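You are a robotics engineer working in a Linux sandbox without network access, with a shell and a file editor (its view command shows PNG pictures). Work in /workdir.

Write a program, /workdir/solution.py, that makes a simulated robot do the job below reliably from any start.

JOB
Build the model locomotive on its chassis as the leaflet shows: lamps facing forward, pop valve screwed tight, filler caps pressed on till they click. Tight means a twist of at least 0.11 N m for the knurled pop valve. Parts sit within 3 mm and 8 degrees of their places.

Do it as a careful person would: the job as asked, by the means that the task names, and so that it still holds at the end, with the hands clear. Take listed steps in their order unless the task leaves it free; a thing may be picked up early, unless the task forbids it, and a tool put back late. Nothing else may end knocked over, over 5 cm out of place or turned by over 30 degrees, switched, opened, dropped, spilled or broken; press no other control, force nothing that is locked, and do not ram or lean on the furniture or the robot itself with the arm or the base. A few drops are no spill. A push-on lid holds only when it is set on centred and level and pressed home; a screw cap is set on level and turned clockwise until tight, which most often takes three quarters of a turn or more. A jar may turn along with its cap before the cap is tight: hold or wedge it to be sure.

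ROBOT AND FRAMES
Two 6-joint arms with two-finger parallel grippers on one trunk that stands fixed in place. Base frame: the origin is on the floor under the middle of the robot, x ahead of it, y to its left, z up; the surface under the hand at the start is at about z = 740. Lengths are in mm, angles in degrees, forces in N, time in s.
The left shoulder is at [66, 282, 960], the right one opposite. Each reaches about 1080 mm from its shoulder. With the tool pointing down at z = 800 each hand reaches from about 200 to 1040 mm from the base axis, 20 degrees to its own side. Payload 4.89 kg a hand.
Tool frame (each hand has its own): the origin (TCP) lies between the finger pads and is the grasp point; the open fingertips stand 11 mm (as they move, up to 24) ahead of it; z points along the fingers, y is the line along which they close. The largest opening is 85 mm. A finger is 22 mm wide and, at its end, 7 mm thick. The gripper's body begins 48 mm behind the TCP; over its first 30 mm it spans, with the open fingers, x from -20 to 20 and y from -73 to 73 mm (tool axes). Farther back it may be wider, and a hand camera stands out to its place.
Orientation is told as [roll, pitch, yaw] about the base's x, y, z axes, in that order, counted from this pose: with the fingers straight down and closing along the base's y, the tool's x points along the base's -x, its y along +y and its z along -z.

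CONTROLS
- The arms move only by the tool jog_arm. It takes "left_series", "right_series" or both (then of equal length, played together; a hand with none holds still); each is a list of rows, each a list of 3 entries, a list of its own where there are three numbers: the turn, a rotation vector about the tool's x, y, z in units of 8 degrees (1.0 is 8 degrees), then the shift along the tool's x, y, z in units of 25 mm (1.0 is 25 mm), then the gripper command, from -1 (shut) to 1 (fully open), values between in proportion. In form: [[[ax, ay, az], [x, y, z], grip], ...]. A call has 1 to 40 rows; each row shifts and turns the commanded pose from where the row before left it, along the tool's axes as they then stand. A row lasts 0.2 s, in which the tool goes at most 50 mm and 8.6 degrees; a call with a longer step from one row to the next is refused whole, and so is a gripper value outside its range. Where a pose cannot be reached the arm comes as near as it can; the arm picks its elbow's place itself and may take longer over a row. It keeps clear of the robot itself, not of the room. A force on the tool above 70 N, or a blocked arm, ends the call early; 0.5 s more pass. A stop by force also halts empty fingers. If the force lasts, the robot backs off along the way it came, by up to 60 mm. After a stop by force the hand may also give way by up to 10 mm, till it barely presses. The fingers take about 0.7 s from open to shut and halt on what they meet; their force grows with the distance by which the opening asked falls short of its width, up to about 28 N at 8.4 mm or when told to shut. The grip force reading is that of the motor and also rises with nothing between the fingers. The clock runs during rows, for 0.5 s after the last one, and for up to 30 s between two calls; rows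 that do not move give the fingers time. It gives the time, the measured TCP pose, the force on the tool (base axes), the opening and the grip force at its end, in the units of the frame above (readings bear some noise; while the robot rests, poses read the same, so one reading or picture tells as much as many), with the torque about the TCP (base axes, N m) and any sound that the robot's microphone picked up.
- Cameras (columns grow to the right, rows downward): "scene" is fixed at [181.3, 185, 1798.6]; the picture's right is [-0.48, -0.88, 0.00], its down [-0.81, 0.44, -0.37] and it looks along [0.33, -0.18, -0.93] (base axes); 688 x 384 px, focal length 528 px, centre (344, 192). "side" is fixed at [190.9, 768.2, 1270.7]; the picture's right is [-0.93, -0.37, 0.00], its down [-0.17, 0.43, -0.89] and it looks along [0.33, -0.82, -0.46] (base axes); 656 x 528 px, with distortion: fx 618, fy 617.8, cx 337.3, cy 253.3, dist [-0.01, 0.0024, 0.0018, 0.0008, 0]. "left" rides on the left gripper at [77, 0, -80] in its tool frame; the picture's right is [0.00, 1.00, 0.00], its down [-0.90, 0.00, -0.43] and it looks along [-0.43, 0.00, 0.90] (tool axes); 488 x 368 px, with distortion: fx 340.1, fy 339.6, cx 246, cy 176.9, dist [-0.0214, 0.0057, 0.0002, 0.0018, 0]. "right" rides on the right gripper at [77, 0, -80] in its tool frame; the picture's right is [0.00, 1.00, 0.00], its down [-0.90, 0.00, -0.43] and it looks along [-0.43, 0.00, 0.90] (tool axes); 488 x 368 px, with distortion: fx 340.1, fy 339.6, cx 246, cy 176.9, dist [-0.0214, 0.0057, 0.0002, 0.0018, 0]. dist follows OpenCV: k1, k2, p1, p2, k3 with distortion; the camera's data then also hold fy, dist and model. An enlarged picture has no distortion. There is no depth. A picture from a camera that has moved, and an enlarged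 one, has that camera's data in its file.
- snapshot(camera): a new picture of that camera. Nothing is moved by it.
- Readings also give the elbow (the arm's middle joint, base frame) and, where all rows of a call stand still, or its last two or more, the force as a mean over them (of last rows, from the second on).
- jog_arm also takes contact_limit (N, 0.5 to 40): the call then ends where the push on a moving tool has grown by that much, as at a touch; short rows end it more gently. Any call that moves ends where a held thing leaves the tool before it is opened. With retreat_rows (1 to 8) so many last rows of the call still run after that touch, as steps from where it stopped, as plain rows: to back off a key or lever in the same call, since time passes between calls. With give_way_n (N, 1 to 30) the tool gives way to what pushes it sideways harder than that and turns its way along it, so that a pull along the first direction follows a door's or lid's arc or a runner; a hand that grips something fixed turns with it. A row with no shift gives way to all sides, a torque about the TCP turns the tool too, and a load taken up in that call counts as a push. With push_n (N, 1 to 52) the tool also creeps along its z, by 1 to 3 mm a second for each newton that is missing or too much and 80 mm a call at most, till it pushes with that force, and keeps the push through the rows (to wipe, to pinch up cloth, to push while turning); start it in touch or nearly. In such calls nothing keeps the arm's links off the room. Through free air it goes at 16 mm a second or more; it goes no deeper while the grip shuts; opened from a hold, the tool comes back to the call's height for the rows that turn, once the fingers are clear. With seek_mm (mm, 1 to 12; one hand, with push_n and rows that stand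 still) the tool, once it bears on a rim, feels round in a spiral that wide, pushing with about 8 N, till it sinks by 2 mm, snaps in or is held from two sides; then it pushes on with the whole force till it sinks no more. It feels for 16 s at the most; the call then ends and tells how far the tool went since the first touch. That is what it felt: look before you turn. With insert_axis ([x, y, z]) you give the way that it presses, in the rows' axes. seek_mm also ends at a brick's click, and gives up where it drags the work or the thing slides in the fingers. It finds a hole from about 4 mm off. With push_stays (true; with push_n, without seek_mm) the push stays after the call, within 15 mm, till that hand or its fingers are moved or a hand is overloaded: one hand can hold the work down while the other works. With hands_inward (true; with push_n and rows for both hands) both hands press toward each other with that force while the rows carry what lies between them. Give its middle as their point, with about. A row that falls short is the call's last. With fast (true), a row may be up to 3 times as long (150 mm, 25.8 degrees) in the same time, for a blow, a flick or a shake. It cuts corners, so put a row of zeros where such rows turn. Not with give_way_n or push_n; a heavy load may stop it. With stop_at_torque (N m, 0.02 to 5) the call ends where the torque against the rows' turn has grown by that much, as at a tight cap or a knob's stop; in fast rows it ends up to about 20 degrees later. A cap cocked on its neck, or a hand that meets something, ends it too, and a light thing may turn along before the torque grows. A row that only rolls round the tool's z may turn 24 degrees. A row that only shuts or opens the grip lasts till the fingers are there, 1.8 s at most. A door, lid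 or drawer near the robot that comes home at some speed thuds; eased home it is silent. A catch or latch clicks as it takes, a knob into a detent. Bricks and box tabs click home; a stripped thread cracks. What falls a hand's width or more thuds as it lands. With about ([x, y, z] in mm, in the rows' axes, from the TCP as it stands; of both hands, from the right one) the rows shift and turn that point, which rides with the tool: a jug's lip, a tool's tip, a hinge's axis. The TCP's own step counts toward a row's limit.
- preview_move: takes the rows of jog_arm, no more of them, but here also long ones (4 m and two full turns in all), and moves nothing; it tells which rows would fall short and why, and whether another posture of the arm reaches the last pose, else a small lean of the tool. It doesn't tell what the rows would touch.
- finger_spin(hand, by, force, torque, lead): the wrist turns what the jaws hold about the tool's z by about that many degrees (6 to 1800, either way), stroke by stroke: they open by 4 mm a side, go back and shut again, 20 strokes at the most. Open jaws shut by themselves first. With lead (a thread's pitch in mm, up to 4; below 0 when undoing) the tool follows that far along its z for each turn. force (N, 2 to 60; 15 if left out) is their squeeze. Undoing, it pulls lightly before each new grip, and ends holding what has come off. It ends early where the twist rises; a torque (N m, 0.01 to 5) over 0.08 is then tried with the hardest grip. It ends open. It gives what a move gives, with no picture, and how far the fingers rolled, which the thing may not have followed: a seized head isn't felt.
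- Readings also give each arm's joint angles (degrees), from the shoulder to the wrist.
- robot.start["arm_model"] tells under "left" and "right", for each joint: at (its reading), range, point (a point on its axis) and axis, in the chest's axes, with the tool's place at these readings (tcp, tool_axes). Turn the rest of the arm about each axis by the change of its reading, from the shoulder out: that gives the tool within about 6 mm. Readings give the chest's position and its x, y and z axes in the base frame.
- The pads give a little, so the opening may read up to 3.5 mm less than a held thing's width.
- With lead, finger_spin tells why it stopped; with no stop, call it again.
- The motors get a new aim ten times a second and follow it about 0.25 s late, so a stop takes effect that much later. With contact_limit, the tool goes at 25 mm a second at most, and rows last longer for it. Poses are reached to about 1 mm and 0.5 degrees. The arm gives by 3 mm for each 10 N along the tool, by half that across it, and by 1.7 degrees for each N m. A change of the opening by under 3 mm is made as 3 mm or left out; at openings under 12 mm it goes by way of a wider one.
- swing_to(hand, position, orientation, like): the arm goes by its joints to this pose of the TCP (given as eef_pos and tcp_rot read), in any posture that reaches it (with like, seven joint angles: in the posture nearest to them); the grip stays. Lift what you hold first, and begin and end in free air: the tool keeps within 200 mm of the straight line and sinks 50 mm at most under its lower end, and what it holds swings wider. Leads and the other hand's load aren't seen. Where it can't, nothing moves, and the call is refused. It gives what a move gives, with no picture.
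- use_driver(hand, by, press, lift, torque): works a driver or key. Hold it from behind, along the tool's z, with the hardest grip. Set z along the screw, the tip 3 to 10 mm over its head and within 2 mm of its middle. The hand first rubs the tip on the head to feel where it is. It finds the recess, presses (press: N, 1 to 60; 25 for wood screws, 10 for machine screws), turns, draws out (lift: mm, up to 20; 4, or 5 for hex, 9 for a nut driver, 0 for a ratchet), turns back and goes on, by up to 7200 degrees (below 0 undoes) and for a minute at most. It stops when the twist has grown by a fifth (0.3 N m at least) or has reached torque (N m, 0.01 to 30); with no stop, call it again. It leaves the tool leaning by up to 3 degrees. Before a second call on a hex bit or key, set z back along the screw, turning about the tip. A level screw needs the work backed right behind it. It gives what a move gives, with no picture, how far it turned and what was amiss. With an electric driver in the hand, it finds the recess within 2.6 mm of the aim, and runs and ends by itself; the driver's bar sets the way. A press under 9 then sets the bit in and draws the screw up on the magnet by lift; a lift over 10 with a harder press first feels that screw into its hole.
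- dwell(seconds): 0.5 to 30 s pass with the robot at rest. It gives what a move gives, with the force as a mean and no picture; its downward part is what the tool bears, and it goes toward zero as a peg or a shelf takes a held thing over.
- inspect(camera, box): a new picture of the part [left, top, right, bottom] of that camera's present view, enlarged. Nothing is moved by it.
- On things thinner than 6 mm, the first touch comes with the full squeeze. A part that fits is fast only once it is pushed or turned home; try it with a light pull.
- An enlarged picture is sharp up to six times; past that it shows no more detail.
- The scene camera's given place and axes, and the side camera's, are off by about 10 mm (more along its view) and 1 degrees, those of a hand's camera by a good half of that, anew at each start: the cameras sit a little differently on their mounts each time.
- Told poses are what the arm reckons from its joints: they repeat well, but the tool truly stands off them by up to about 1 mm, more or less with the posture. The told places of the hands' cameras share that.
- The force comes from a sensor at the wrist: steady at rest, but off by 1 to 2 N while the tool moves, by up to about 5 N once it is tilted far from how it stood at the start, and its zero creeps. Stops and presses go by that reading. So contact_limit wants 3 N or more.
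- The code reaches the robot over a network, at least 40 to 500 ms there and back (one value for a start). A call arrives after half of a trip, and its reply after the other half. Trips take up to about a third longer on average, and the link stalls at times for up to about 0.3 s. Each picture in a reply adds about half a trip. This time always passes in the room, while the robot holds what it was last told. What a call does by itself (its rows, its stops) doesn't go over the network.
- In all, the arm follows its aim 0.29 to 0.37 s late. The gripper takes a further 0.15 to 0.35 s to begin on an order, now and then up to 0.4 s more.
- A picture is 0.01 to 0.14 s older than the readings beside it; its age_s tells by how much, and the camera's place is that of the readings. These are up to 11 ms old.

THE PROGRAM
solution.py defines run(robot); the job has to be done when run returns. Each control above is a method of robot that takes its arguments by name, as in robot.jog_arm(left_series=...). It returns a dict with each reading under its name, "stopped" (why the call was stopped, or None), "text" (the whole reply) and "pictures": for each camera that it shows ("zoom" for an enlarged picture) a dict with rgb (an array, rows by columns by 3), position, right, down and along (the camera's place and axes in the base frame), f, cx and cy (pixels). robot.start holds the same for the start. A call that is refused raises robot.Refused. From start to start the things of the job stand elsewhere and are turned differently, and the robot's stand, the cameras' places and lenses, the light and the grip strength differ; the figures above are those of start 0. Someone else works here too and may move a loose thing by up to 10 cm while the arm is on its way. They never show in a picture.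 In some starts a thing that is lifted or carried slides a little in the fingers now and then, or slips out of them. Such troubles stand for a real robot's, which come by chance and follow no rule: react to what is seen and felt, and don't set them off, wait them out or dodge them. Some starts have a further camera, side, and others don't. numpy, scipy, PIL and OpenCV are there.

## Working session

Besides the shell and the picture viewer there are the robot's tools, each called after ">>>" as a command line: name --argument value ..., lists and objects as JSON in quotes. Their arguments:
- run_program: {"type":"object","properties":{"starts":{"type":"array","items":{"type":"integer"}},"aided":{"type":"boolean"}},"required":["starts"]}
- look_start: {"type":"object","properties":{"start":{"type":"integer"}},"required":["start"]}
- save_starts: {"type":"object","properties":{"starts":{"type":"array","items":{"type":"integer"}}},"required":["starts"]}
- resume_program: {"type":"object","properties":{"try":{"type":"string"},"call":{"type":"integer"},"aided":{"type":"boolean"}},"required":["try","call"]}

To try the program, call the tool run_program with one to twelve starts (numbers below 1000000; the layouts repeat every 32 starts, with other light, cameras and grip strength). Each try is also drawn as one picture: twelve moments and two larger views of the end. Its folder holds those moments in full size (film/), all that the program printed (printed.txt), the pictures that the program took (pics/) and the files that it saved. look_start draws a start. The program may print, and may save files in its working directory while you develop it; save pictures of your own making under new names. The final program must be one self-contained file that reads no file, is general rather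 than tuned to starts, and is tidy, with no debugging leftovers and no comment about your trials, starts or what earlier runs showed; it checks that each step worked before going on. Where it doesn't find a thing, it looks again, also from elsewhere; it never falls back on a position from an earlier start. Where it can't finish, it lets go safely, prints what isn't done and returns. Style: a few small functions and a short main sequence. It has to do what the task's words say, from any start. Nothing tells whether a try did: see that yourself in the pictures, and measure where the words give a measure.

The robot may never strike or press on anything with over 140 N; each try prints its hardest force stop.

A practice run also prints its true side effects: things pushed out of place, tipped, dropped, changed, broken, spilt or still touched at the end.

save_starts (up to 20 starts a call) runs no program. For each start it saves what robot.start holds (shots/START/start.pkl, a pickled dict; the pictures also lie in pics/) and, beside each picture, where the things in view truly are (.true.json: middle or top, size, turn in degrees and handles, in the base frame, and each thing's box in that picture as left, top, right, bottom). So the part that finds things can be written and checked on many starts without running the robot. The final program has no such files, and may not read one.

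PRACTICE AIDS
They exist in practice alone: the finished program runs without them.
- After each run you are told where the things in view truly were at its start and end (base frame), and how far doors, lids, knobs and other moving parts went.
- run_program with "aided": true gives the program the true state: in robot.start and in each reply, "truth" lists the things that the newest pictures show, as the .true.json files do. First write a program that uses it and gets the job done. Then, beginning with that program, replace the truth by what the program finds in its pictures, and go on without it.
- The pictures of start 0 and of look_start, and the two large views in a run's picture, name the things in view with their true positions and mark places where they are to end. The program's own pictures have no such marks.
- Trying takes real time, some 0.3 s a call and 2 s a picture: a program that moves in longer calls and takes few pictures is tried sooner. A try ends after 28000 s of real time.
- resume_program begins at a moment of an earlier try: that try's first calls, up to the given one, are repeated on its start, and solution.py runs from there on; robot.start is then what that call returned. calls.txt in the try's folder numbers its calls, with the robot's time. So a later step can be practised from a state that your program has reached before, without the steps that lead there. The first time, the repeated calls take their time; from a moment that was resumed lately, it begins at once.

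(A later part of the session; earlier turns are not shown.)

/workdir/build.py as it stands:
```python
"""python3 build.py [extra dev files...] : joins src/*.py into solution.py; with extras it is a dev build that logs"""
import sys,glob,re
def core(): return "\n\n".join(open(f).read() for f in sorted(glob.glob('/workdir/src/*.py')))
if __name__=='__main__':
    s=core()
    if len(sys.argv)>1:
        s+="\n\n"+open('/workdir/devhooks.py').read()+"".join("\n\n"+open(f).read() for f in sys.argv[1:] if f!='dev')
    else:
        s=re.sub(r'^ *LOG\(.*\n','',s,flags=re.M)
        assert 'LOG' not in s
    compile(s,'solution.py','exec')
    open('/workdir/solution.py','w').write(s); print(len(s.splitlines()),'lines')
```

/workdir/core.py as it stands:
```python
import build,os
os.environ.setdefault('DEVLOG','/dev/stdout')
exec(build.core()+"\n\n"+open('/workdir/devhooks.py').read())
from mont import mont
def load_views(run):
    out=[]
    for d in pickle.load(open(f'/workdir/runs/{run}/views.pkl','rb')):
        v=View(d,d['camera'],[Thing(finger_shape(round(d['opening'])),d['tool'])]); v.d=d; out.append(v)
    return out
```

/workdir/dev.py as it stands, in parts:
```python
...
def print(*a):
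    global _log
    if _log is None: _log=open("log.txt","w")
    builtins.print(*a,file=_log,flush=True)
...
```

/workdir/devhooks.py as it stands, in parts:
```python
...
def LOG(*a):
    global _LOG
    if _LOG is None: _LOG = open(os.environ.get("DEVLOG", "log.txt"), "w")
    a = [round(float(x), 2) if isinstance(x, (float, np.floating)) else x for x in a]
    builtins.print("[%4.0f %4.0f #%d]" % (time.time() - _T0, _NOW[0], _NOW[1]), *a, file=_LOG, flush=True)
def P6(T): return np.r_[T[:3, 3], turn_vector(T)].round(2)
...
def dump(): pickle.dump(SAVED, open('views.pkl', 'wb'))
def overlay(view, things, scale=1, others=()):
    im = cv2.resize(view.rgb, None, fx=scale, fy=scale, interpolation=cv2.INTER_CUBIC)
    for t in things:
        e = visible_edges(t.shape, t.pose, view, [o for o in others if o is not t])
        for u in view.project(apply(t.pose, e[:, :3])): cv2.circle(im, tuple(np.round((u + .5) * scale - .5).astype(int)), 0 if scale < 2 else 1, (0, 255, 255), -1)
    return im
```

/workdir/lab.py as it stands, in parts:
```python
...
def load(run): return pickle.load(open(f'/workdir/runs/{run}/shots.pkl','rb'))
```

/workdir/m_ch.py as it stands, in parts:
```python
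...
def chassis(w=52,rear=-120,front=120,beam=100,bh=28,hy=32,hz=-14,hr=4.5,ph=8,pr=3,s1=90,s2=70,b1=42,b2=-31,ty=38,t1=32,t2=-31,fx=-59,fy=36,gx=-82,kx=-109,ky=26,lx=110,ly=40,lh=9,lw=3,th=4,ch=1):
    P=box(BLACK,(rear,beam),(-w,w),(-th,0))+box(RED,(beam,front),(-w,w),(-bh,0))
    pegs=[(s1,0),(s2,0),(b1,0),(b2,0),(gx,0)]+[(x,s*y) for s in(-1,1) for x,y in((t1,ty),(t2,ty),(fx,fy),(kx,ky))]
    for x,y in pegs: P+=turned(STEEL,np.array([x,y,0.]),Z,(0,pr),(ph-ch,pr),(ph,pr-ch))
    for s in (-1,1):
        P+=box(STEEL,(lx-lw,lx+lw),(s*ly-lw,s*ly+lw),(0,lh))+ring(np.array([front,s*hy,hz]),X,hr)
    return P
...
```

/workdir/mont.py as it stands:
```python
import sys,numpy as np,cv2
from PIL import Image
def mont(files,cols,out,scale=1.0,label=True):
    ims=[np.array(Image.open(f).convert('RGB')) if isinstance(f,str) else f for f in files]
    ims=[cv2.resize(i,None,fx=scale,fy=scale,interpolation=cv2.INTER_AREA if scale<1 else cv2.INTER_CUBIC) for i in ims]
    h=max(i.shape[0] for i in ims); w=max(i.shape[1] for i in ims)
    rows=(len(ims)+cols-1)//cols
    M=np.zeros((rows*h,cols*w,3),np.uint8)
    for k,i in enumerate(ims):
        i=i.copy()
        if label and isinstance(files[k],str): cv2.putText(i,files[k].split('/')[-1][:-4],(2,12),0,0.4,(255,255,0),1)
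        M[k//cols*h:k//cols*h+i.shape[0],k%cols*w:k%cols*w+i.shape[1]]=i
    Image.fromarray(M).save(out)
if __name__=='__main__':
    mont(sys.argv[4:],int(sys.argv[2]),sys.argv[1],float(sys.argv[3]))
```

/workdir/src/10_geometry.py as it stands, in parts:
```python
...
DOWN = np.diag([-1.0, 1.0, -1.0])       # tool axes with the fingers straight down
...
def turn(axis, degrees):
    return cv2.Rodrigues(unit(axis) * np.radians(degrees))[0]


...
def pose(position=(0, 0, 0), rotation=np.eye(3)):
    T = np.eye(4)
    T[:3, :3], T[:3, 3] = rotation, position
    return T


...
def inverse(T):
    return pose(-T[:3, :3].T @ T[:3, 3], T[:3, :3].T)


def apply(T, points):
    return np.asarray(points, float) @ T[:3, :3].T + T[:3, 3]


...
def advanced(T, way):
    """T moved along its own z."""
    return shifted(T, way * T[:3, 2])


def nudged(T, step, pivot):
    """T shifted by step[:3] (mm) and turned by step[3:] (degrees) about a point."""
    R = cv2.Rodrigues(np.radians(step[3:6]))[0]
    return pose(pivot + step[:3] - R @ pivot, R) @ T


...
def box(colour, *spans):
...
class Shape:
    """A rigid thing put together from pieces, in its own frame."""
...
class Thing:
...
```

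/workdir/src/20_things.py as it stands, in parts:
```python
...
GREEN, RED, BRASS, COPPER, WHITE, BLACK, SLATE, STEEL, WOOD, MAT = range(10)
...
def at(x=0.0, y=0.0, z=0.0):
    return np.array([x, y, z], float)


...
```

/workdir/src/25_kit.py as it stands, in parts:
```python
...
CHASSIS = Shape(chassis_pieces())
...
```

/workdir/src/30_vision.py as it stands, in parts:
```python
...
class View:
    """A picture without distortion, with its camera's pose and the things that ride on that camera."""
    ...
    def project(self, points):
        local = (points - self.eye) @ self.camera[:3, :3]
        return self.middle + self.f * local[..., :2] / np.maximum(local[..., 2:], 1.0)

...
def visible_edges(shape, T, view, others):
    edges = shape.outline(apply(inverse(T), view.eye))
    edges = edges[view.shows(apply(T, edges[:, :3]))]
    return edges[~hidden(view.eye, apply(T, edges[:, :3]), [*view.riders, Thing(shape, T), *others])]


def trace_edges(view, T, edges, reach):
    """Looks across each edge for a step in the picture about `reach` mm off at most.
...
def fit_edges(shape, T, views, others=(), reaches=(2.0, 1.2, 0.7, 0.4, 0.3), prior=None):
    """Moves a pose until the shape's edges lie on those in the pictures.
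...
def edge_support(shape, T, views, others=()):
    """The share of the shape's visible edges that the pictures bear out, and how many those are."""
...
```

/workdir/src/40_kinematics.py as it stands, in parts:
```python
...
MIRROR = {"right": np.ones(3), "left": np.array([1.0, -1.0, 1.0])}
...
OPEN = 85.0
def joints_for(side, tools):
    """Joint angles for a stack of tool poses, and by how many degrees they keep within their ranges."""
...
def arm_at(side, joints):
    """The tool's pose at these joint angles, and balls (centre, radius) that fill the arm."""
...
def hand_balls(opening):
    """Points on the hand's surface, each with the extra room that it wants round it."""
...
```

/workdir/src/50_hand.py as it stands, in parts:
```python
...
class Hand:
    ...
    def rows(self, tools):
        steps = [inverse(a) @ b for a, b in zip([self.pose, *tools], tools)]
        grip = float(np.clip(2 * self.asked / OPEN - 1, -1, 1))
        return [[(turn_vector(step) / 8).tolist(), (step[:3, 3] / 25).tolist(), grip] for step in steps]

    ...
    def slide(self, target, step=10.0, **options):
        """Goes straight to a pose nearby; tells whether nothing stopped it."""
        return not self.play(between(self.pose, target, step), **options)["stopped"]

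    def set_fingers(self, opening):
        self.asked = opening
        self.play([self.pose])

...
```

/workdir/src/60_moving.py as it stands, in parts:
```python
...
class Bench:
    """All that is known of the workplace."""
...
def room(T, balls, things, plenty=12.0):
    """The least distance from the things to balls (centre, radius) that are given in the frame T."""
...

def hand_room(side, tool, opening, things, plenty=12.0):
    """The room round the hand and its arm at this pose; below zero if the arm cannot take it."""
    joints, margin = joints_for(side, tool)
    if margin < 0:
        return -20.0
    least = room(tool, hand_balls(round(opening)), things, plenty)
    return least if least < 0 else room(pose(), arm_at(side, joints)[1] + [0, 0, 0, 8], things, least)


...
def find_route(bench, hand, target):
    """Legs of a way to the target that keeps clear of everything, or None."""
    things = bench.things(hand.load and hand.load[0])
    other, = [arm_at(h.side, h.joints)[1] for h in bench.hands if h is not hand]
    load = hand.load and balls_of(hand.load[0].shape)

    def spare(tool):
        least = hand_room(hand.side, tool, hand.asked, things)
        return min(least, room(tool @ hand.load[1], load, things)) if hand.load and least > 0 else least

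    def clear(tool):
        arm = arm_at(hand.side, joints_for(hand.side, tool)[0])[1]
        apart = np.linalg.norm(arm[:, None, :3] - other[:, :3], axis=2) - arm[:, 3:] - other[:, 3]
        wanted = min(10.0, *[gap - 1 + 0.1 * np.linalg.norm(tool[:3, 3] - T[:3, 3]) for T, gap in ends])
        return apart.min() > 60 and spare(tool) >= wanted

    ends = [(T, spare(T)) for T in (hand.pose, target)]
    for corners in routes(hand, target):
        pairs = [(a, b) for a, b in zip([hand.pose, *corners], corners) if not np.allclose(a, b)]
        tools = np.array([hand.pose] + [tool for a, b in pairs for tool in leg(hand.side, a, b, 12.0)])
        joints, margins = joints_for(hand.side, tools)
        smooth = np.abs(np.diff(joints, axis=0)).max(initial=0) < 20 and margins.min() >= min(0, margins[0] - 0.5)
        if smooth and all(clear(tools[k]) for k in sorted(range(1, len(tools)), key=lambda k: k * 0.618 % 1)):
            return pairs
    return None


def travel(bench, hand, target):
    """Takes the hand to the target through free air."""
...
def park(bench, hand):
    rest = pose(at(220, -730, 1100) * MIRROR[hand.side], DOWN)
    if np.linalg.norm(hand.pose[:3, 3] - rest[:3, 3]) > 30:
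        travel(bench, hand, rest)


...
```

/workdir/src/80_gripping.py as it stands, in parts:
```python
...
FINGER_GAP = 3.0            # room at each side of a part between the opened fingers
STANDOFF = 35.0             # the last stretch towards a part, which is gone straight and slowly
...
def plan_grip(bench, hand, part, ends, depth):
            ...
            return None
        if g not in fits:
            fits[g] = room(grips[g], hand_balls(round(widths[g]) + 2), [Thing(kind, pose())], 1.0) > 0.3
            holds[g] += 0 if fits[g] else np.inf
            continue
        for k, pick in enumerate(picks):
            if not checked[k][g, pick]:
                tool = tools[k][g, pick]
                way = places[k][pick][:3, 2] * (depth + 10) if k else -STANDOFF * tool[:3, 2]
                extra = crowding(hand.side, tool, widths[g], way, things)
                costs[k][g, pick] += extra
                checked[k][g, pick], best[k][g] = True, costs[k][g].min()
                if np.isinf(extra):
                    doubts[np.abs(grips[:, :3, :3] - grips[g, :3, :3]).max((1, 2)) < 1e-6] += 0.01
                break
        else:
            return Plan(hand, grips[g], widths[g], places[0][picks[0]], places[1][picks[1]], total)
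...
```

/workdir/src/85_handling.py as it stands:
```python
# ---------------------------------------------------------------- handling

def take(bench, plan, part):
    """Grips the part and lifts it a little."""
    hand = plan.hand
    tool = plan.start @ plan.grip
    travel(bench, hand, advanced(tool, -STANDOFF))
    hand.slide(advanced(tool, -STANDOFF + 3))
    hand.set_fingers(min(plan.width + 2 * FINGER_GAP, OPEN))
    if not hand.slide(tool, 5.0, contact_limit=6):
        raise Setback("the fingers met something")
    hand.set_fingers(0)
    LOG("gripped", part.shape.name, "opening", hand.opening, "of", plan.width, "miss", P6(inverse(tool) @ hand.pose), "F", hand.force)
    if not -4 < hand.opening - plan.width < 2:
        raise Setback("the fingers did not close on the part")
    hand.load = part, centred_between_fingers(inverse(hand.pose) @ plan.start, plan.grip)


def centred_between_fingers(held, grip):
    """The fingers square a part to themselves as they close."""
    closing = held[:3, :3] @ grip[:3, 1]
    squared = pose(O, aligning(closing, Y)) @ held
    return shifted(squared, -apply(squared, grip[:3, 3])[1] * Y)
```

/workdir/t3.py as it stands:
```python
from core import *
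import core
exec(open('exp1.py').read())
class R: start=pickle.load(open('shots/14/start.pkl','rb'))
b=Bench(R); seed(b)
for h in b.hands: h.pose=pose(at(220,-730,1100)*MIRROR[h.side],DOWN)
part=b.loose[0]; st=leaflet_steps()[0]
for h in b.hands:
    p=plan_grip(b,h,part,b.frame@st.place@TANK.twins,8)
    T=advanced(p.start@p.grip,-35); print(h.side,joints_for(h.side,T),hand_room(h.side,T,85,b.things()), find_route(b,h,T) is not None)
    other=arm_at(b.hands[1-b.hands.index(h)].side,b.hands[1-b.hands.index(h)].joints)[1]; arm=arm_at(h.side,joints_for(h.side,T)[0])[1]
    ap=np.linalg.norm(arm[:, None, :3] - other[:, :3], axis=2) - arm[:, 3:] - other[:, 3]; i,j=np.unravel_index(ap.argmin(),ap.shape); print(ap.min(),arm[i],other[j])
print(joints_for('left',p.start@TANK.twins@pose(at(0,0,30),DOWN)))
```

```bash
cd /workdir; export OMP_NUM_THREADS=1; python3 - <<'EOF'
p='src/60_moving.py'; s=open(p).read()
a=s.index("def hand_room"); b=s.index("def leg")
s=s[:a]+'''def rest_pose(side):
    return pose(at(150, -850, 1100) * MIRROR[side], DOWN)


@lru_cache(maxsize=None)
def resting_neighbour(side):
    other, = set(MIRROR) - {side}
    return arm_at(other, joints_for(other, rest_pose(other))[0])[1]


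def hand_room(side, tool, opening, things, plenty=12.0, neighbour=None):
    """The room round the hand and its arm at this pose; below zero if the arm cannot take it."""
    joints, margin = joints_for(side, tool)
    least = room(tool, hand_balls(round(opening)), things, plenty) if margin > -1 else -20.0
    if least < 0:
        return least
    arm, other = arm_at(side, joints)[1], resting_neighbour(side) if neighbour is None else neighbour
    apart = np.linalg.norm(arm[:, None, :3] - other[:, :3], axis=2) - arm[:, 3:] - other[:, 3]
    return min(room(pose(), arm + [0, 0, 0, 8], things, least), apart.min() - 40)


'''+s[b:]
s=s.replace("least = hand_room(hand.side, tool, hand.asked, things)","least = hand_room(hand.side, tool, hand.asked, things, neighbour=other)")
s=s.replace('''        arm = arm_at(hand.side, joints_for(hand.side, tool)[0])[1]
        apart = np.linalg.norm(arm[:, None, :3] - other[:, :3], axis=2) - arm[:, 3:] - other[:, 3]
        wanted = min(10.0, *[gap - 1 + 0.1 * np.linalg.norm(tool[:3, 3] - T[:3, 3]) for T, gap in ends])
        return apart.min() > 60 and spare(tool) >= wanted
''','''        return spare(tool) >= min(10.0, *[gap - 1 + 0.1 * np.linalg.norm(tool[:3, 3] - T[:3, 3]) for T, gap in ends])
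''')
s=s.replace("ends = [(T, spare(T)) for T in (hand.pose, target)]","ends = [(hand.pose, spare(hand.pose)), (target, max(spare(target), 1.5))]")
s=s.replace('''    rest = pose(at(220, -730, 1100) * MIRROR[hand.side], DOWN)
    if np.linalg.norm(hand.pose[:3, 3] - rest[:3, 3]) > 30:
        travel(bench, hand, rest)''','''    if np.linalg.norm((hand.pose - rest_pose(hand.side))[:3, 3]) > 30:
        travel(bench, hand, rest_pose(hand.side))''')
open(p,'w').write(s)
p='src/85_handling.py'; s=open(p).read()
s=s.replace('''    travel(bench, hand, advanced(tool, -STANDOFF))
    hand.slide(advanced(tool, -STANDOFF + 3))
    hand.set_fingers(min(plan.width + 2 * FINGER_GAP, OPEN))
''','''    hand.set_fingers(min(plan.width + 2 * FINGER_GAP, OPEN))
    travel(bench, hand, advanced(tool, -STANDOFF - 15))
    hand.slide(advanced(tool, -STANDOFF + 10), 5.0)
''')
open(p,'w').write(s)
p='src/80_gripping.py'; s=open(p).read()
s=s.replace("else -STANDOFF * tool[:3, 2]","else -(STANDOFF + 15) * tool[:3, 2]")
open(p,'w').write(s)
EOF
sed -i 's/h.pose=pose(at(220,-730,1100)\*MIRROR\[h.side\],DOWN)/h.pose=rest_pose(h.side)/' t3.py; python3 t3.py; python3 build.py exp1.py
```

```text
right (array([ 59.87,  44.59,  77.21, 121.8 ,  90.  , -53.13]), np.float64(60.13204744770947)) 9.776346062949337 True
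67.57300023640332 [ 311.33  279.94 1076.13   45.  ] [ 199.38  413.85 1079.68   62.  ]
left (array([ 11.58,  -2.49, 147.19, 136.05, 102.3 , -54.49]), np.float64(8.805731059954496)) 8.051561375381297 True
528.6146068677887 [  14.18  288.52 1384.6    62.  ] [  74.4  -349.23 1378.88   50.  ]
(array([[  2.24,   1.68, 156.46, 158.14,  90.  , -64.76],
       [  2.24,   1.68, 156.46, 158.14,  90.  , 115.24]]), array([-0.46, -0.46]))
1144 lines
```

>>> run_program --starts '[14]'

```text
start 14: the program ran to its end; ended at 85 s after 33 calls; force stops 0; side effects: none; picture: runs/010_start14/film.png
truly, at the start (base frame, mm): side tank middle [313.0, 276.0, 767.0], turned -67.0 degrees; side tank middle [327.0, 127.0, 767.0], turned -90.0 degrees; green boiler middle [561.0, 256.0, 785.0], turned 35.0 degrees; black smokebox middle [302.0, 24.0, 786.0], turned -78.0 degrees; smokebox door middle [430.0, -258.0, 777.0], turned -90.0 degrees; copper capped chimney middle [300.0, -309.0, 772.0], turned -79.0 degrees; brass dome middle [550.0, -440.0, 755.0], turned 20.0 degrees; red gas tank middle [312.0, -153.0, 771.0], turned -17.0 degrees; cab front middle [433.0, 192.0, 797.0], turned -90.0 degrees; coal bunker middle [433.0, 277.0, 797.0], turned -90.0 degrees; cab roof middle [383.0, -362.0, 763.0], turned -16.0 degrees; front buffer middle [276.0, -235.0, 752.0], turned 160.0 degrees; white head lamp middle [454.0, -211.0, 761.0], turned 40.0 degrees; front buffer middle [374.0, -114.0, 757.0], turned 19.0 degrees; white head lamp middle [388.0, -193.0, 761.0], turned 9.0 degrees; tank filler cap middle [395.0, 131.0, 755.0], turned 46.0 degrees
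truly, at the end (base frame, mm): side tank middle [313.0, 276.0, 767.0], turned -67.0 degrees; side tank middle [327.0, 127.0, 767.0], turned -90.0 degrees; green boiler middle [561.0, 256.0, 785.0], turned 35.0 degrees; black smokebox middle [302.0, 24.0, 786.0], turned -78.0 degrees; smokebox door middle [430.0, -258.0, 777.0], turned -90.0 degrees; copper capped chimney middle [300.0, -309.0, 772.0], turned -79.0 degrees; brass dome middle [550.0, -440.0, 755.0], turned 20.0 degrees; red gas tank middle [312.0, -153.0, 771.0], turned -17.0 degrees; cab front middle [433.0, 192.0, 797.0], turned -90.0 degrees; coal bunker middle [433.0, 277.0, 797.0], turned -90.0 degrees; cab roof middle [383.0, -362.0, 763.0], turned -16.0 degrees; front buffer middle [276.0, -235.0, 752.0], turned 160.0 degrees; white head lamp middle [454.0, -211.0, 761.0], turned 40.0 degrees; front buffer middle [374.0, -114.0, 757.0], turned 19.0 degrees; white head lamp middle [388.0, -193.0, 761.0], turned 9.0 degrees; tank filler cap middle [395.0, 131.0, 755.0], turned 46.0 degrees
```

```bash
cd /workdir; cat $(ls -d runs/* | tail -1)/log.txt | sed 's/np.float64//g' | cut -c1-230
```

```text
[  14   32 #13] calibration right [ 2.19 -0.37 -3.4   0.58 -0.04 -0.06 -1.28  1.56  0.83 -0.01] 0.43
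[  29   67 #26] calibration left [-4.65  1.21  1.61  0.22  0.16 -0.78 -0.53 -1.58 -0.92  0.36] 0.48
[  29   67 #26] frame [478.72 -28.44 821.83  -0.    -0.   -90.01]
[  33   75 #30] examined side tank [312.79 277.28 751.25  -0.02  -0.04 -66.94] moved [-1.26  0.31  2.25  0.01 -0.04  0.06] support ((0.7255622716825225), 496) views [12, 13]
[  33   75 #30]   plan right cost 1.88 w 23.6 grip [ 4.28  0.   30.13] z [ 0.  0. -1.] leans 0.0 0.0 t 0.76
[  33   75 #30]   plan left cost 1.9 w 23.6 grip [-8.29  0.   36.52] z [-0.26  0.   -0.97] leans 15.0 15.0 t 0.76
[  37   85 #33]    < jog_arm {} {} | right hand out of reach, approached as far as the arm can: row 10 (row 10: the arm would meet the robot's body; short by 6.0 mm and 1.0 degrees)
[  37   85 #33] Traceback (most recent call last):
  File "solution.py", line 1141, in run
    mount(bench,step,[p for p in bench.loose if p.shape is step.kind][0])
    ~~~~~^^^^^^^^^^^^^^^^^^^^^^^^^^^^^^^^^^^^^^^^^^^^^^^^^^^^^^^^^^^^^^^^
  File "solution.py", line 1119, in mount
    plan=pick(bench,part,goal@k.twins,k.depth); hand=plan.hand; end=plan.end
  File "solution.py", line 1110, in pick
    make_way_for(bench,hand); take(bench,plan,part); inhand(bench,hand)
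                              ~~~~^^^^^^^^^^^^^^^^^
  File "solution.py", line 1014, in take
    travel(bench, hand, advanced(tool, -STANDOFF - 15))
    ~~~~~~^^^^^^^^^^^^^^^^^^^^^^^^^^^^^^^^^^^^^^^^^^^^^
  File "solution.py", line 819, in travel
    raise Setback(stopped or "the arm fell short")
<run_path>.Setback: the arm fell short
```

```bash
cd /workdir; export OMP_NUM_THREADS=1; cat > t4.py <<'EOF'
from core import *
F=pose([478.7,-28.4,821.8],turn(Z,-90))
ims=[]
allv={'right':[], 'left':[]}
for run in ('008_start14','009_start14','010_start14'):
    V=load_views(run)[:12]
    for v in V:
        T=fit_edges(CHASSIS,F,[v],reaches=(6,6,4,2.5,1.5,1,.6,.5))
        e=visible_edges(CHASSIS,T,v,[]); tr=trace_edges(v,T,e,.5)
        allv[v.d['side']].append((v,e[:,:3],*tr[:3]))
        if run[:3]=='010': ims.append(overlay(v,[Thing(CHASSIS,T)])); print(v.d['side'],round(v.f),np.linalg.norm(v.eye-F[:3,3]).round(),edge_support(CHASSIS,T,[v]),np.median(np.abs(tr[3])).round(2))
mont(ims,4,'v/a.png')
for side,traced in allv.items():
    def misses(x,traced=traced):
        T = nudged(F, np.r_[x[6:9], 0, 0, x[9]], F[:3, 3]); found=[]
        for view, points, steps, normals, trust in traced:
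            undone = view.camera @ inverse(nudged(pose(), x[:6], O)) @ inverse(view.camera)
            found.append(trust * np.sum((view.project(apply(undone @ T, points)) - steps) * normals, 1))
        return found
    x=least_squares(lambda x:np.concatenate(misses(x)),np.zeros(10),loss='soft_l1').x
    print(side,x,[np.median(np.abs(m)).round(2).item() for m in misses(x)])
    for tr in traced:
        v=tr[0]; c=v.camera@nudged(pose(),x[:6],O); T = nudged(F, np.r_[x[6:9], 0, 0, x[9]], F[:3, 3])
        v2=View(v.d,c,v.riders); T2=fit_edges(CHASSIS,T,[v2],reaches=(1,.6,.5,.4)); 
        print('   ',P6(inverse(T)@T2),'in cam',((T2[:3,3]-T[:3,3])@c[:3,:3]),'J',joints_for(side,v.d['tool'])[0].round())
EOF
python3 t4.py | sed 's/np.float64//g'
```

```text
right 517 291.0 ((0.8918017758396034), 941) 0.15
right 335 224.0 ((0.8903845069290943), 859) 0.28
right 473 293.0 ((0.8347924638582864), 996) 0.52
right 335 183.0 ((0.8627205954586119), 664) 0.3
right 372 223.0 ((0.8858612551124435), 896) 0.26
right 460 353.0 ((0.8913158552014986), 1003) 0.3
left 490 290.0 ((0.859468202606815), 947) 0.35
left 335 223.0 ((0.6861567358037008), 909) 0.68
left 431 295.0 ((0.8563985690054555), 846) 0.21
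left 335 182.0 ((0.8196807767922448), 782) 0.39
left 335 224.0 ((0.8168392375674028), 785) 0.33
left 612 353.0 ((0.8436212307239986), 955) 0.29
right [ 1.93 -0.62 -3.34  0.56  0.01  0.01 -0.12  0.05  0.01 -0.05] [0.26, 0.48, 0.48, 0.51, 0.41, 0.35, 0.33, 0.28, 0.46, 0.44, 0.44, 0.48, 0.28, 0.44, 0.5, 0.42, 0.46, 0.33]
    [ 0.19  0.07  0.2  -0.19  0.26  0.06] in cam [-0.16  0.11 -0.2 ] J [23. 14. 92. 95. 79. 21.]
    [ 0.09  0.12  0.58  0.04  0.05 -0.05] in cam [-0.17  0.32 -0.48] J [ 21.  36.  73.  82.  75. 124.]
    [ 0.12  0.14 -0.42 -0.16  0.06 -0.04] in cam [ 0.09 -0.14  0.43] J [ 46.  24.  84.  99. 105.  98.]
    [-0.41 -0.2  -0.63 -0.42  0.3  -0.16] in cam [-0.04 -0.07  0.78] J [  1.  17. 129. 142.  40. 115.]
    [ 0.02  0.25 -0.14 -0.17  0.14  0.14] in cam [-0.09  0.13  0.24] J [ 19.   2. 130. 150.  74.  17.]
    [ 0.48 -0.23 -0.8  -0.41 -0.19 -0.02] in cam [-0.02  0.07  0.95] J [ 29.  38.  51.  68.  80. 102.]
    [ 0.16 -0.14  0.24 -0.14  0.27  0.06] in cam [-0.13 -0.1  -0.28] J [23. 14. 92. 95. 79. 21.]
    [-0.12  0.29  0.21  0.04  0.07 -0.07] in cam [ 0.09 -0.03 -0.36] J [ 21.  37.  73.  82.  75. 124.]
    [ 0.27  0.26 -0.27 -0.14  0.07 -0.02] in cam [0.08 0.11 0.44] J [ 46.  24.  84.  99. 105.  99.]
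    [-0.41 -0.1  -0.77 -0.46  0.28 -0.14] in cam [ 0.1  -0.06  0.87] J [  1.  18. 129. 142.  40. 114.]
    [ 0.06  0.08 -0.57 -0.19  0.14  0.15] in cam [-0.26 -0.25  0.45] J [ 19.   2. 131. 150.  74.  17.]
    [ 0.93 -0.43 -0.97 -0.42 -0.21  0.  ] in cam [-0.25  0.33  1.35] J [ 29.  38.  51.  68.  80. 102.]
    [ 0.12  0.1   0.07 -0.17  0.28  0.06] in cam [-0.11  0.11 -0.06] J [23. 14. 92. 94. 79. 20.]
    [-0.02  0.23  0.64  0.05  0.08 -0.12] in cam [-0.15  0.25 -0.61] J [ 21.  36.  73.  82.  75. 124.]
    [ 0.22  0.33 -0.35 -0.12  0.09 -0.01] in cam [0.16 0.07 0.5 ] J [ 46.  24.  84.  99. 105.  99.]
    [ 0.4   0.04 -0.13  0.12  0.32 -0.21] in cam [ 0.19  0.37 -0.07] J [  1.  17. 129. 141.  40. 114.]
    [ 0.19 -0.09 -0.41 -0.19  0.12  0.16] in cam [-0.31 -0.29  0.19] J [ 19.   2. 131. 150.  74.  17.]
    [ 0.48 -0.2  -1.03 -0.4  -0.2  -0.02] in cam [0.1  0.02 1.15] J [ 29.  38.  51.  68.  80. 102.]
left [-3.66  0.46  2.01  0.08 -0.02 -0.48 -0.3  -1.68 -0.85  0.04] [0.65, 0.57, 0.49, 0.45, 0.54, 0.36, 0.67, 0.73, 0.41, 0.66, 0.58, 0.39, 0.63, 0.73, 0.52, 0.61, 0.65, 0.44]
    [ 0.31 -0.31 -0.47  0.26  0.26 -0.1 ] in cam [0.42 0.08 0.49] J [  37.   14.   99.  125.   96. -164.]
    [-0.25  0.25  0.35 -0.04  0.26 -0.11] in cam [ 0.07 -0.06 -0.49] J [  19.   13.  116.  137.   69. -124.]
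    [ 0.07  0.03 -0.36 -0.17  0.11  0.03] in cam [-0.14 -0.14  0.3 ] J [ 45.   3. 120. 139. 107. -13.]
    [ 0.11  0.13  0.23 -0.26 -0.12 -0.04] in cam [-0.1   0.15 -0.22] J [ 38.  32.  82. 101.  96.  72.]
    [-0.2   0.51  0.3   0.04  0.07  0.  ] in cam [-0.2   0.39 -0.45] J [ 24.  47.  57.  69.  70. 106.]
    [ 0.02  0.24 -0.56 -0.06 -0.02  0.06] in cam [-0.11 -0.13  0.58] J [ 44.  10.  94. 110.  94.  83.]
    [ 0.4  -0.33 -0.05  0.3   0.27 -0.08] in cam [0.49 0.17 0.06] J [  37.   14.   99.  125.   96. -164.]
    [ 0.09 -0.05 -0.01 -0.23  0.12  0.04] in cam [ 0.08 -0.   -0.06] J [  60.   30.  105.  141.  138. -163.]
    [ 0.05  0.21 -0.22 -0.37  0.27 -0.01] in cam [ 0.13 -0.2   0.2 ] J [ 19.  -1. 124. 142.  76. -94.]
    [-0.   -0.02  0.51  0.1   0.11 -0.06] in cam [-0.05  0.26 -0.43] J [  34.   27.   91.  111.   91. -137.]
    [-0.17  0.27 -0.3  -0.21  0.12 -0.02] in cam [ 0.2  -0.22  0.32] J [ 44.  13. 117. 147. 107. -14.]
    [-0.14  0.17 -0.39 -0.15  0.03  0.06] in cam [ 0.03 -0.02  0.44] J [ 48.  23.  74.  86. 100.  52.]
    [ 0.03 -0.38 -0.09  0.35  0.27 -0.07] in cam [0.16 0.33 0.15] J [  37.   13.   99.  125.   96. -164.]
    [ 0.23 -0.19  0.   -0.25  0.08  0.02] in cam [ 0.21  0.05 -0.2 ] J [  60.   30.  104.  140.  138. -163.]
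    [ 0.08 -0.21 -0.05 -0.38  0.26 -0.01] in cam [-0.17  0.12  0.09] J [ 19.  -1. 124. 142.  76. -95.]
    [ 0.18  0.43  0.16  0.11  0.16 -0.07] in cam [ 0.23 -0.26 -0.36] J [  34.   27.   91.  111.   91. -137.]
    [-0.06  0.25 -0.59 -0.2   0.11 -0.07] in cam [ 0.03 -0.31  0.56] J [ 44.  13. 117. 146. 107. -14.]
    [-0.07  0.18 -0.57 -0.17  0.03  0.05] in cam [-0.09 -0.09  0.58] J [ 48.  23.  74.  87. 100.  52.]
```

View /workdir/v/a.png

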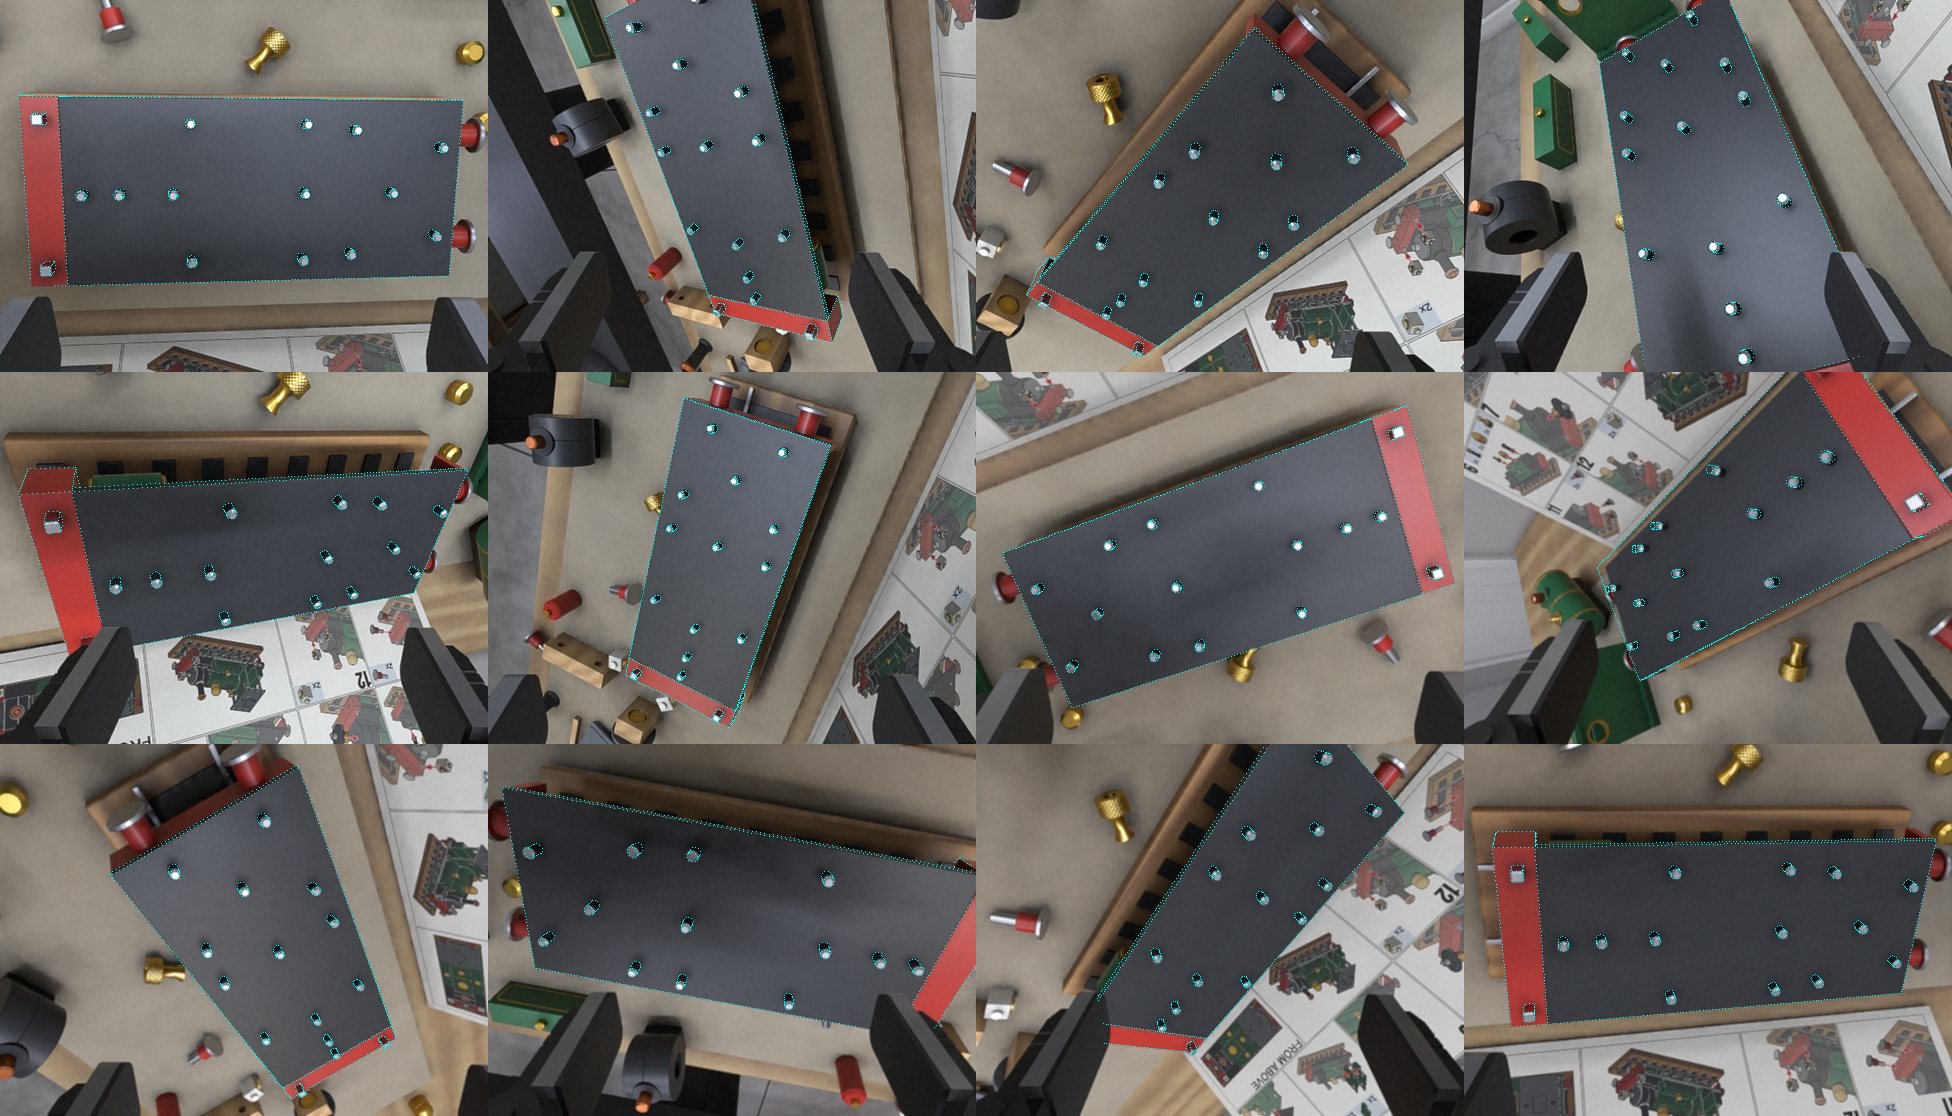

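```bash
cd /workdir; cat > exp2.py <<'EOF'
def run(robot):
    bench=Bench(robot); bench.chassis.pose=pose([480,-30,821],turn(Z,-90))
    h=bench.hands[0]; park(bench,bench.hands[1])
    travel(bench,h,pose(at(480,-150,1080),DOWN))
    rng=np.random.default_rng(0); out=[]
    t0=time.time()
    while len(out)<450 and time.time()-t0<420:
        p=rng.uniform([170,-620,765],[480,330,1080]); lean=rng.uniform(0,55)*(rng.random()<.8); az=rng.uniform(0,360)
        T=pose(p,turn(turn(Z,az)@X,lean)@turn(Z,rng.uniform(0,360))@DOWN)
        j,m=joints_for('right',T)
        if m<0: continue
        j0=h.joints; tools=[arm_at('right',j0+(j-j0)*s)[0] for s in np.linspace(0,1,9)[1:]]
        try: r=robot.preview_move(right_series=h.rows(tools))
        except robot.Refused as e: LOG('refused',e); continue
        out.append((np.array(tools),r['text']))
    pickle.dump(out,open('prev.pkl','wb')); LOG(len(out))
EOF
python3 build.py exp2.py
```

```text
1090 lines
```

>>> run_program --starts '[14]'

```text
start 14: the program ran to its end; ended at 57 s after 452 calls; force stops 0; side effects: none; picture: runs/011_start14/film.png
truly, at the start (base frame, mm): side tank middle [313.0, 276.0, 767.0], turned -67.0 degrees; side tank middle [327.0, 127.0, 767.0], turned -90.0 degrees; green boiler middle [561.0, 256.0, 785.0], turned 35.0 degrees; black smokebox middle [302.0, 24.0, 786.0], turned -78.0 degrees; smokebox door middle [430.0, -258.0, 777.0], turned -90.0 degrees; copper capped chimney middle [300.0, -309.0, 772.0], turned -79.0 degrees; brass dome middle [550.0, -440.0, 755.0], turned 20.0 degrees; red gas tank middle [312.0, -153.0, 771.0], turned -17.0 degrees; cab front middle [433.0, 192.0, 797.0], turned -90.0 degrees; coal bunker middle [433.0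, 277.0, 797.0], turned -90.0 degrees; cab roof middle [383.0, -362.0, 763.0], turned -16.0 degrees; front buffer middle [276.0, -235.0, 752.0], turned 160.0 degrees; white head lamp middle [454.0, -211.0, 761.0], turned 40.0 degrees; front buffer middle [374.0, -114.0, 757.0], turned 19.0 degrees; white head lamp middle [388.0, -193.0, 761.0], turned 9.0 degrees; tank filler cap middle [395.0, 131.0, 755.0], turned 46.0 degrees
truly, at the end (base frame, mm): side tank middle [313.0, 276.0, 767.0], turned -67.0 degrees; side tank middle [327.0, 127.0, 767.0], turned -90.0 degrees; green boiler middle [561.0, 256.0, 785.0], turned 35.0 degrees; black smokebox middle [302.0, 24.0, 786.0], turned -78.0 degrees; smokebox door middle [430.0, -258.0, 777.0], turned -90.0 degrees; copper capped chimney middle [300.0, -309.0, 772.0], turned -79.0 degrees; brass dome middle [550.0, -440.0, 755.0], turned 20.0 degrees; red gas tank middle [312.0, -153.0, 771.0], turned -17.0 degrees; cab front middle [433.0, 192.0, 797.0], turned -90.0 degrees; coal bunker middle [433.0, 277.0, 797.0], turned -90.0 degrees; cab roof middle [383.0, -362.0, 763.0], turned -16.0 degrees; front buffer middle [276.0, -235.0, 752.0], turned 160.0 degrees; white head lamp middle [454.0, -211.0, 761.0], turned 40.0 degrees; front buffer middle [374.0, -114.0, 757.0], turned 19.0 degrees; white head lamp middle [388.0, -193.0, 761.0], turned 9.0 degrees; tank filler cap middle [395.0, 131.0, 755.0], turned 46.0 degrees
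```

```bash
cd /workdir; export OMP_NUM_THREADS=1; tail -3 runs/011*/log.txt; python3 - <<'EOF'
from core import *
import re,collections
D=pickle.load(open('runs/011_start14/prev.pkl','rb'))
c=collections.Counter(re.sub(r'[-\d.]+','#',t) for _,t in D)
for k,v in c.most_common(12): print(v,k[:400])
EOF
```

```text
[  50    0 #0] 450
409 every row is in reach
14 right hand would fall short: row # (row #: the arm would meet the other arm; short by # mm and # degrees; no clear posture reaches the last pose from here; it does with the tool turned by [#, #, #] degrees about the base axes)
12 right hand would fall short: row # (row #: the arm would meet the robot's body; short by # mm and # degrees; no clear posture reaches the last pose from here; it does with the tool turned by [#, #, #] degrees about the base axes)
3 right hand would fall short: row # (row #: the arm would meet the other arm; short by # mm and # degrees; no clear posture reaches the last pose from here)
3 right hand would fall short: row #, # (row #: the arm would meet the other arm; short by # mm and # degrees; no clear posture reaches the last pose from here; it does with the tool turned by [#, #, #] degrees about the base axes)
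2 right hand would fall short: row #, # (row #: the arm would meet the other arm; short by # mm and # degrees; no clear posture reaches the last pose from here)
2 right hand would fall short: row #, # (row #: the arm would meet the robot's body; short by # mm and # degrees; no clear posture reaches the last pose from here; it does with the tool turned by [#, #, #] degrees about the base axes)
2 right hand would fall short: row # (row #: the arm would meet the robot's body; short by # mm and # degrees; no clear posture reaches the last pose from here)
1 right hand would fall short: row # (row #: the arm would meet the robot's body; short by # mm and # degrees; another posture of the arm reaches the last pose)
1 right hand would fall short: row #, # (row #: the arm would meet the other arm; short by # mm and # degrees; another posture of the arm reaches the last pose)
1 right hand would fall short: row #, # (row #: the arm would meet the robot's body; short by # mm and # degrees; no clear posture reaches the last pose from here)
```

```bash
cd /workdir; export OMP_NUM_THREADS=1; cat > t5.py <<'EOF'
from core import *
import re
D=pickle.load(open('runs/011_start14/prev.pkl','rb'))
trunk=[Thing(Shape(box(BLACK, (-200, 190), (-560, 560), (0, 800))), pose())]
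other=resting_neighbour('right')
rows=[]
for tools,t in D:
    T=tools[-1]; j=joints_for('right',T)[0]; arm=arm_at('right',j)[1]; hb=hand_balls(85); P=apply(T,hb[:,:3])
    own=np.vstack([arm[:8],[[60,-420,z,65] for z in (830,870,910,950,990)]])
    d=lambda A,r,B:(np.linalg.norm(A[:,None]-B[:,:3],axis=2)-r[:,None]-B[:,3]).min()
    base2=np.array([[60,420,z,65] for z in (830,870,910,950,990)])
    kind='ok' if 'every' in t else 'body' if 'body' in t else 'other'
    rows.append((kind,room(T,hb,trunk,80),room(pose(),arm[17:],trunk,80),d(P,hb[:,3],own),d(arm[17:,:3],arm[17:,3],own),d(P,hb[:,3],np.vstack([other,base2])),d(arm[:,:3],arm[:,3],np.vstack([other,base2])),d(P,hb[:,3],arm[8:16]),T[:3,3].round(),j.round(),re.findall(r'short by ([\d.]+)',t)))
print('kind hand-trunk wrist-trunk hand-own wrist-own hand-other arm-other hand-fore')
for r in sorted(rows,key=lambda r:r[0]):
    if r[0]!='ok' : print(r[0],np.round(r[1:8]),*r[8:])
ok=np.array([r[1:8] for r in rows if r[0]=='ok']); print(np.sort(ok,0)[:8].round().T)
EOF
python3 t5.py
```

```text
kind hand-trunk wrist-trunk hand-own wrist-own hand-other arm-other hand-fore
body [ 80.  80.  60. 149. 766. 308. 105.] [ 210. -501. 1051.] [ -80.  -60.  132.   72.   90. -161.] ['35.0']
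body [ 61.  80. -17.  51. 793. 351. 111.] [ 217. -501.  883.] [-77. -45. 153.  94.  90. -74.] ['41.0']
body [ 80.  80.  12. 120. 759. 338.  96.] [ 175. -489. 1020.] [-87. -52. 134.  64.  95.  75.] ['10.0']
body [ 80.  80. -23.  70. 682. 352. 114.] [ 246. -403.  963.] [-53. -63. 145.  79.  84. -96.] ['23.0']
body [ 80.  80. -15.  45. 691. 331. 112.] [ 223. -394.  958.] [-74. -50. 143.  60.  83. 123.] ['27.0']
body [-39.  58. 224.  91. 332. 399. 148.] [177. -24. 771.] [ 42.  17. 147. 169.  70. 120.] ['46.0']
body [ 80.  80. -46.  53. 732. 306.  78.] [ 189. -453.  970.] [-92. -69. 142.  62.  91. -60.] ['39.0']
body [ 57.  80. -15.  46. 707. 390. 139.] [ 264. -366.  862.] [ -48.  -36.  154.   95.   77. -123.] ['39.0']
body [ 80.  80. -24.  68. 724. 358. 126.] [ 306. -402.  989.] [-78. -44. 141.  57.  63.  14.] ['17.0']
body [-19.  80. 297. 173. 253. 286. 126.] [186.   7. 795.] [ 59.  17. 131. 148.  96. 124.] ['30.0']
body [-26.  48. 364. 259. 167. 109.  69.] [198.  77. 805.] [ 79.  37. 102. 110. 135.  86.] ['4.0']
body [-26.  80. 393. 251. 122. 158. 133.] [213. 157. 783.] [ 61.  32. 108. 139.  88. 151.] ['10.0']
body [ 80.  80.  84. 113. 732. 388.  91.] [ 241. -543. 1065.] [-43. -58. 143. 111. 114. -84.] ['37.0']
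body [-46.  48. 326. 184. 214. 262.  91.] [222.  50. 773.] [ 70.  31. 129. 173. 120. 138.] ['34.0']
body [ 80.  80.  -6. 101. 707. 370.  85.] [ 179. -387. 1063.] [-75. -40. 129.  39.  93.  30.] ['17.0']
body [-22.  20. 382. 279.  65.  42.  62.] [304. 294. 780.] [ 75.  57.  86. 168. 138.  16.] ['8.0']
body [-17.  39. 152.  96. 433. 485. 164.] [186. -89. 785.] [  18.   14.  146.  129.   55. -110.] ['23.0']
body [ 80.  80.  17. 112. 740. 327. 115.] [ 241. -464.  993.] [ -61.  -56.  140.   81.   89. -113.] ['7.0']
other [ 80.  80. 398. 267. -27. -20. 119.] [231. 303. 976.] [  66.   36.   67.  103.   90. -105.] ['27.0']
other [ 80.  80. 386. 267. -54. -77.  81.] [ 306.  326. 1035.] [ 72.  46.  47.  90. 124. 159.] ['68.0']
other [ 80.  80. 310. 269.  38.  14.  46.] [211. 171. 981.] [  77.   42.   60.   59.  126. -103.] ['16.0']
other [-35.  14. 385. 267.  98.   7.  73.] [284. 185. 766.] [ 72.  53.  75.  98. 131. 106.] ['5.0']
other [-22.  80. 414. 270. -10.   2. 135.] [183. 314. 789.] [ 70.  46.  79. 125.  89. 144.] ['12.0']
other [ 80.  80. 390. 267. -32. -48. 103.] [219. 326. 992.] [ 68.  38.  60.  99.  90. -52.] ['88.0']
other [ 80.  80. 383. 267. -18. -31. 114.] [230. 306. 946.] [ 66.  41.  61.  95.  89. -90.] ['20.0']
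other [ 80.  80. 323. 268.  35. -24. 113.] [ 196.  201. 1014.] [66. 36. 59. 69. 92. 46.] ['40.0']
other [ 80.  80. 285. 270. -12. -51.  72.] [295. 256. 981.] [ 67.  56.  30.  55. 112. -95.] ['34.0']
other [ 80.  80. 397. 274.  23. 107. 173.] [254. 326. 947.] [  52.   35.   93.  148.   45. -116.] ['6.0']
other [ 80.  80. 407. 269.  -8.   9. 133.] [180. 301. 942.] [ 70.  33.  78. 115.  89.  48.] ['64.0']
other [ 65.  80. 294. 268. -29. -79.  75.] [194. 273. 889.] [ 73.  56.  42.  66. 104.  -3.] ['19.0']
other [ 18.  80. 380. 267.  32. -49.  91.] [265. 226. 827.] [ 70.  51.  63.  86. 116. 159.] ['61.0']
other [ 80.  80. 392. 267. -29. -19. 115.] [253. 312. 988.] [ 65.  37.  62. 100.  90. 101.] ['40.0']
other [ 80.  80. 362. 267.   7.  16. 119.] [ 245.  257. 1051.] [64. 28. 68. 96. 90. 30.] ['9.0']
other [ 75.  80. 407. 269.  -6.  41. 139.] [231. 278. 882.] [ 63.  37.  80. 115.  83. 135.] ['36.0']
other [ 80.  80. 412. 268.   0.  29. 123.] [213. 259. 919.] [ 66.  32.  82. 114.  90. 164.] ['22.0']
other [ 80.  80. 378. 268. -24.  14. 134.] [ 211.  303. 1024.] [ 64.  30.  71. 106.  80.  31.] ['19.0']
other [ 80.  80. 410. 270.   6.  56. 140.] [274. 310. 963.] [ 60.  31.  82. 129.  80.  33.] ['12.0']
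other [ 80.  80. 390. 267. -16. -21. 117.] [265. 325. 983.] [  65.   40.   59.   99.   90. -102.] ['39.0']
other [ 80.  80. 267. 271.  62. -46.  83.] [187. 149. 949.] [  68.   47.   54.   50.  100. -118.] ['34.0']
other [ 80.  80. 391. 267. -28. -23. 114.] [ 173.  319. 1077.] [ 75.  33.  59.  97. 102. 145.] ['50.0']
other [ 80.  80. 291. 269.  47. -39.  77.] [259. 169. 994.] [ 67.  40.  57.  63. 110.  27.] ['22.0']
[[-20. -17. -11. -10.  -9.   0.   3.   3.]
 [ 19.  24.  44.  49.  49.  52.  54.  60.]
 [ 13.  26.  33.  33.  34.  35.  38.  39.]
 [ 38.  39.  46.  46.  46.  49.  50.  52.]
 [  6.  12.  16.  25.  26.  36.  43.  46.]
 [ -9.  28.  32.  35.  39.  45.  48.  52.]
 [ 23.  29.  30.  41.  44.  46.  47.  49.]]
```

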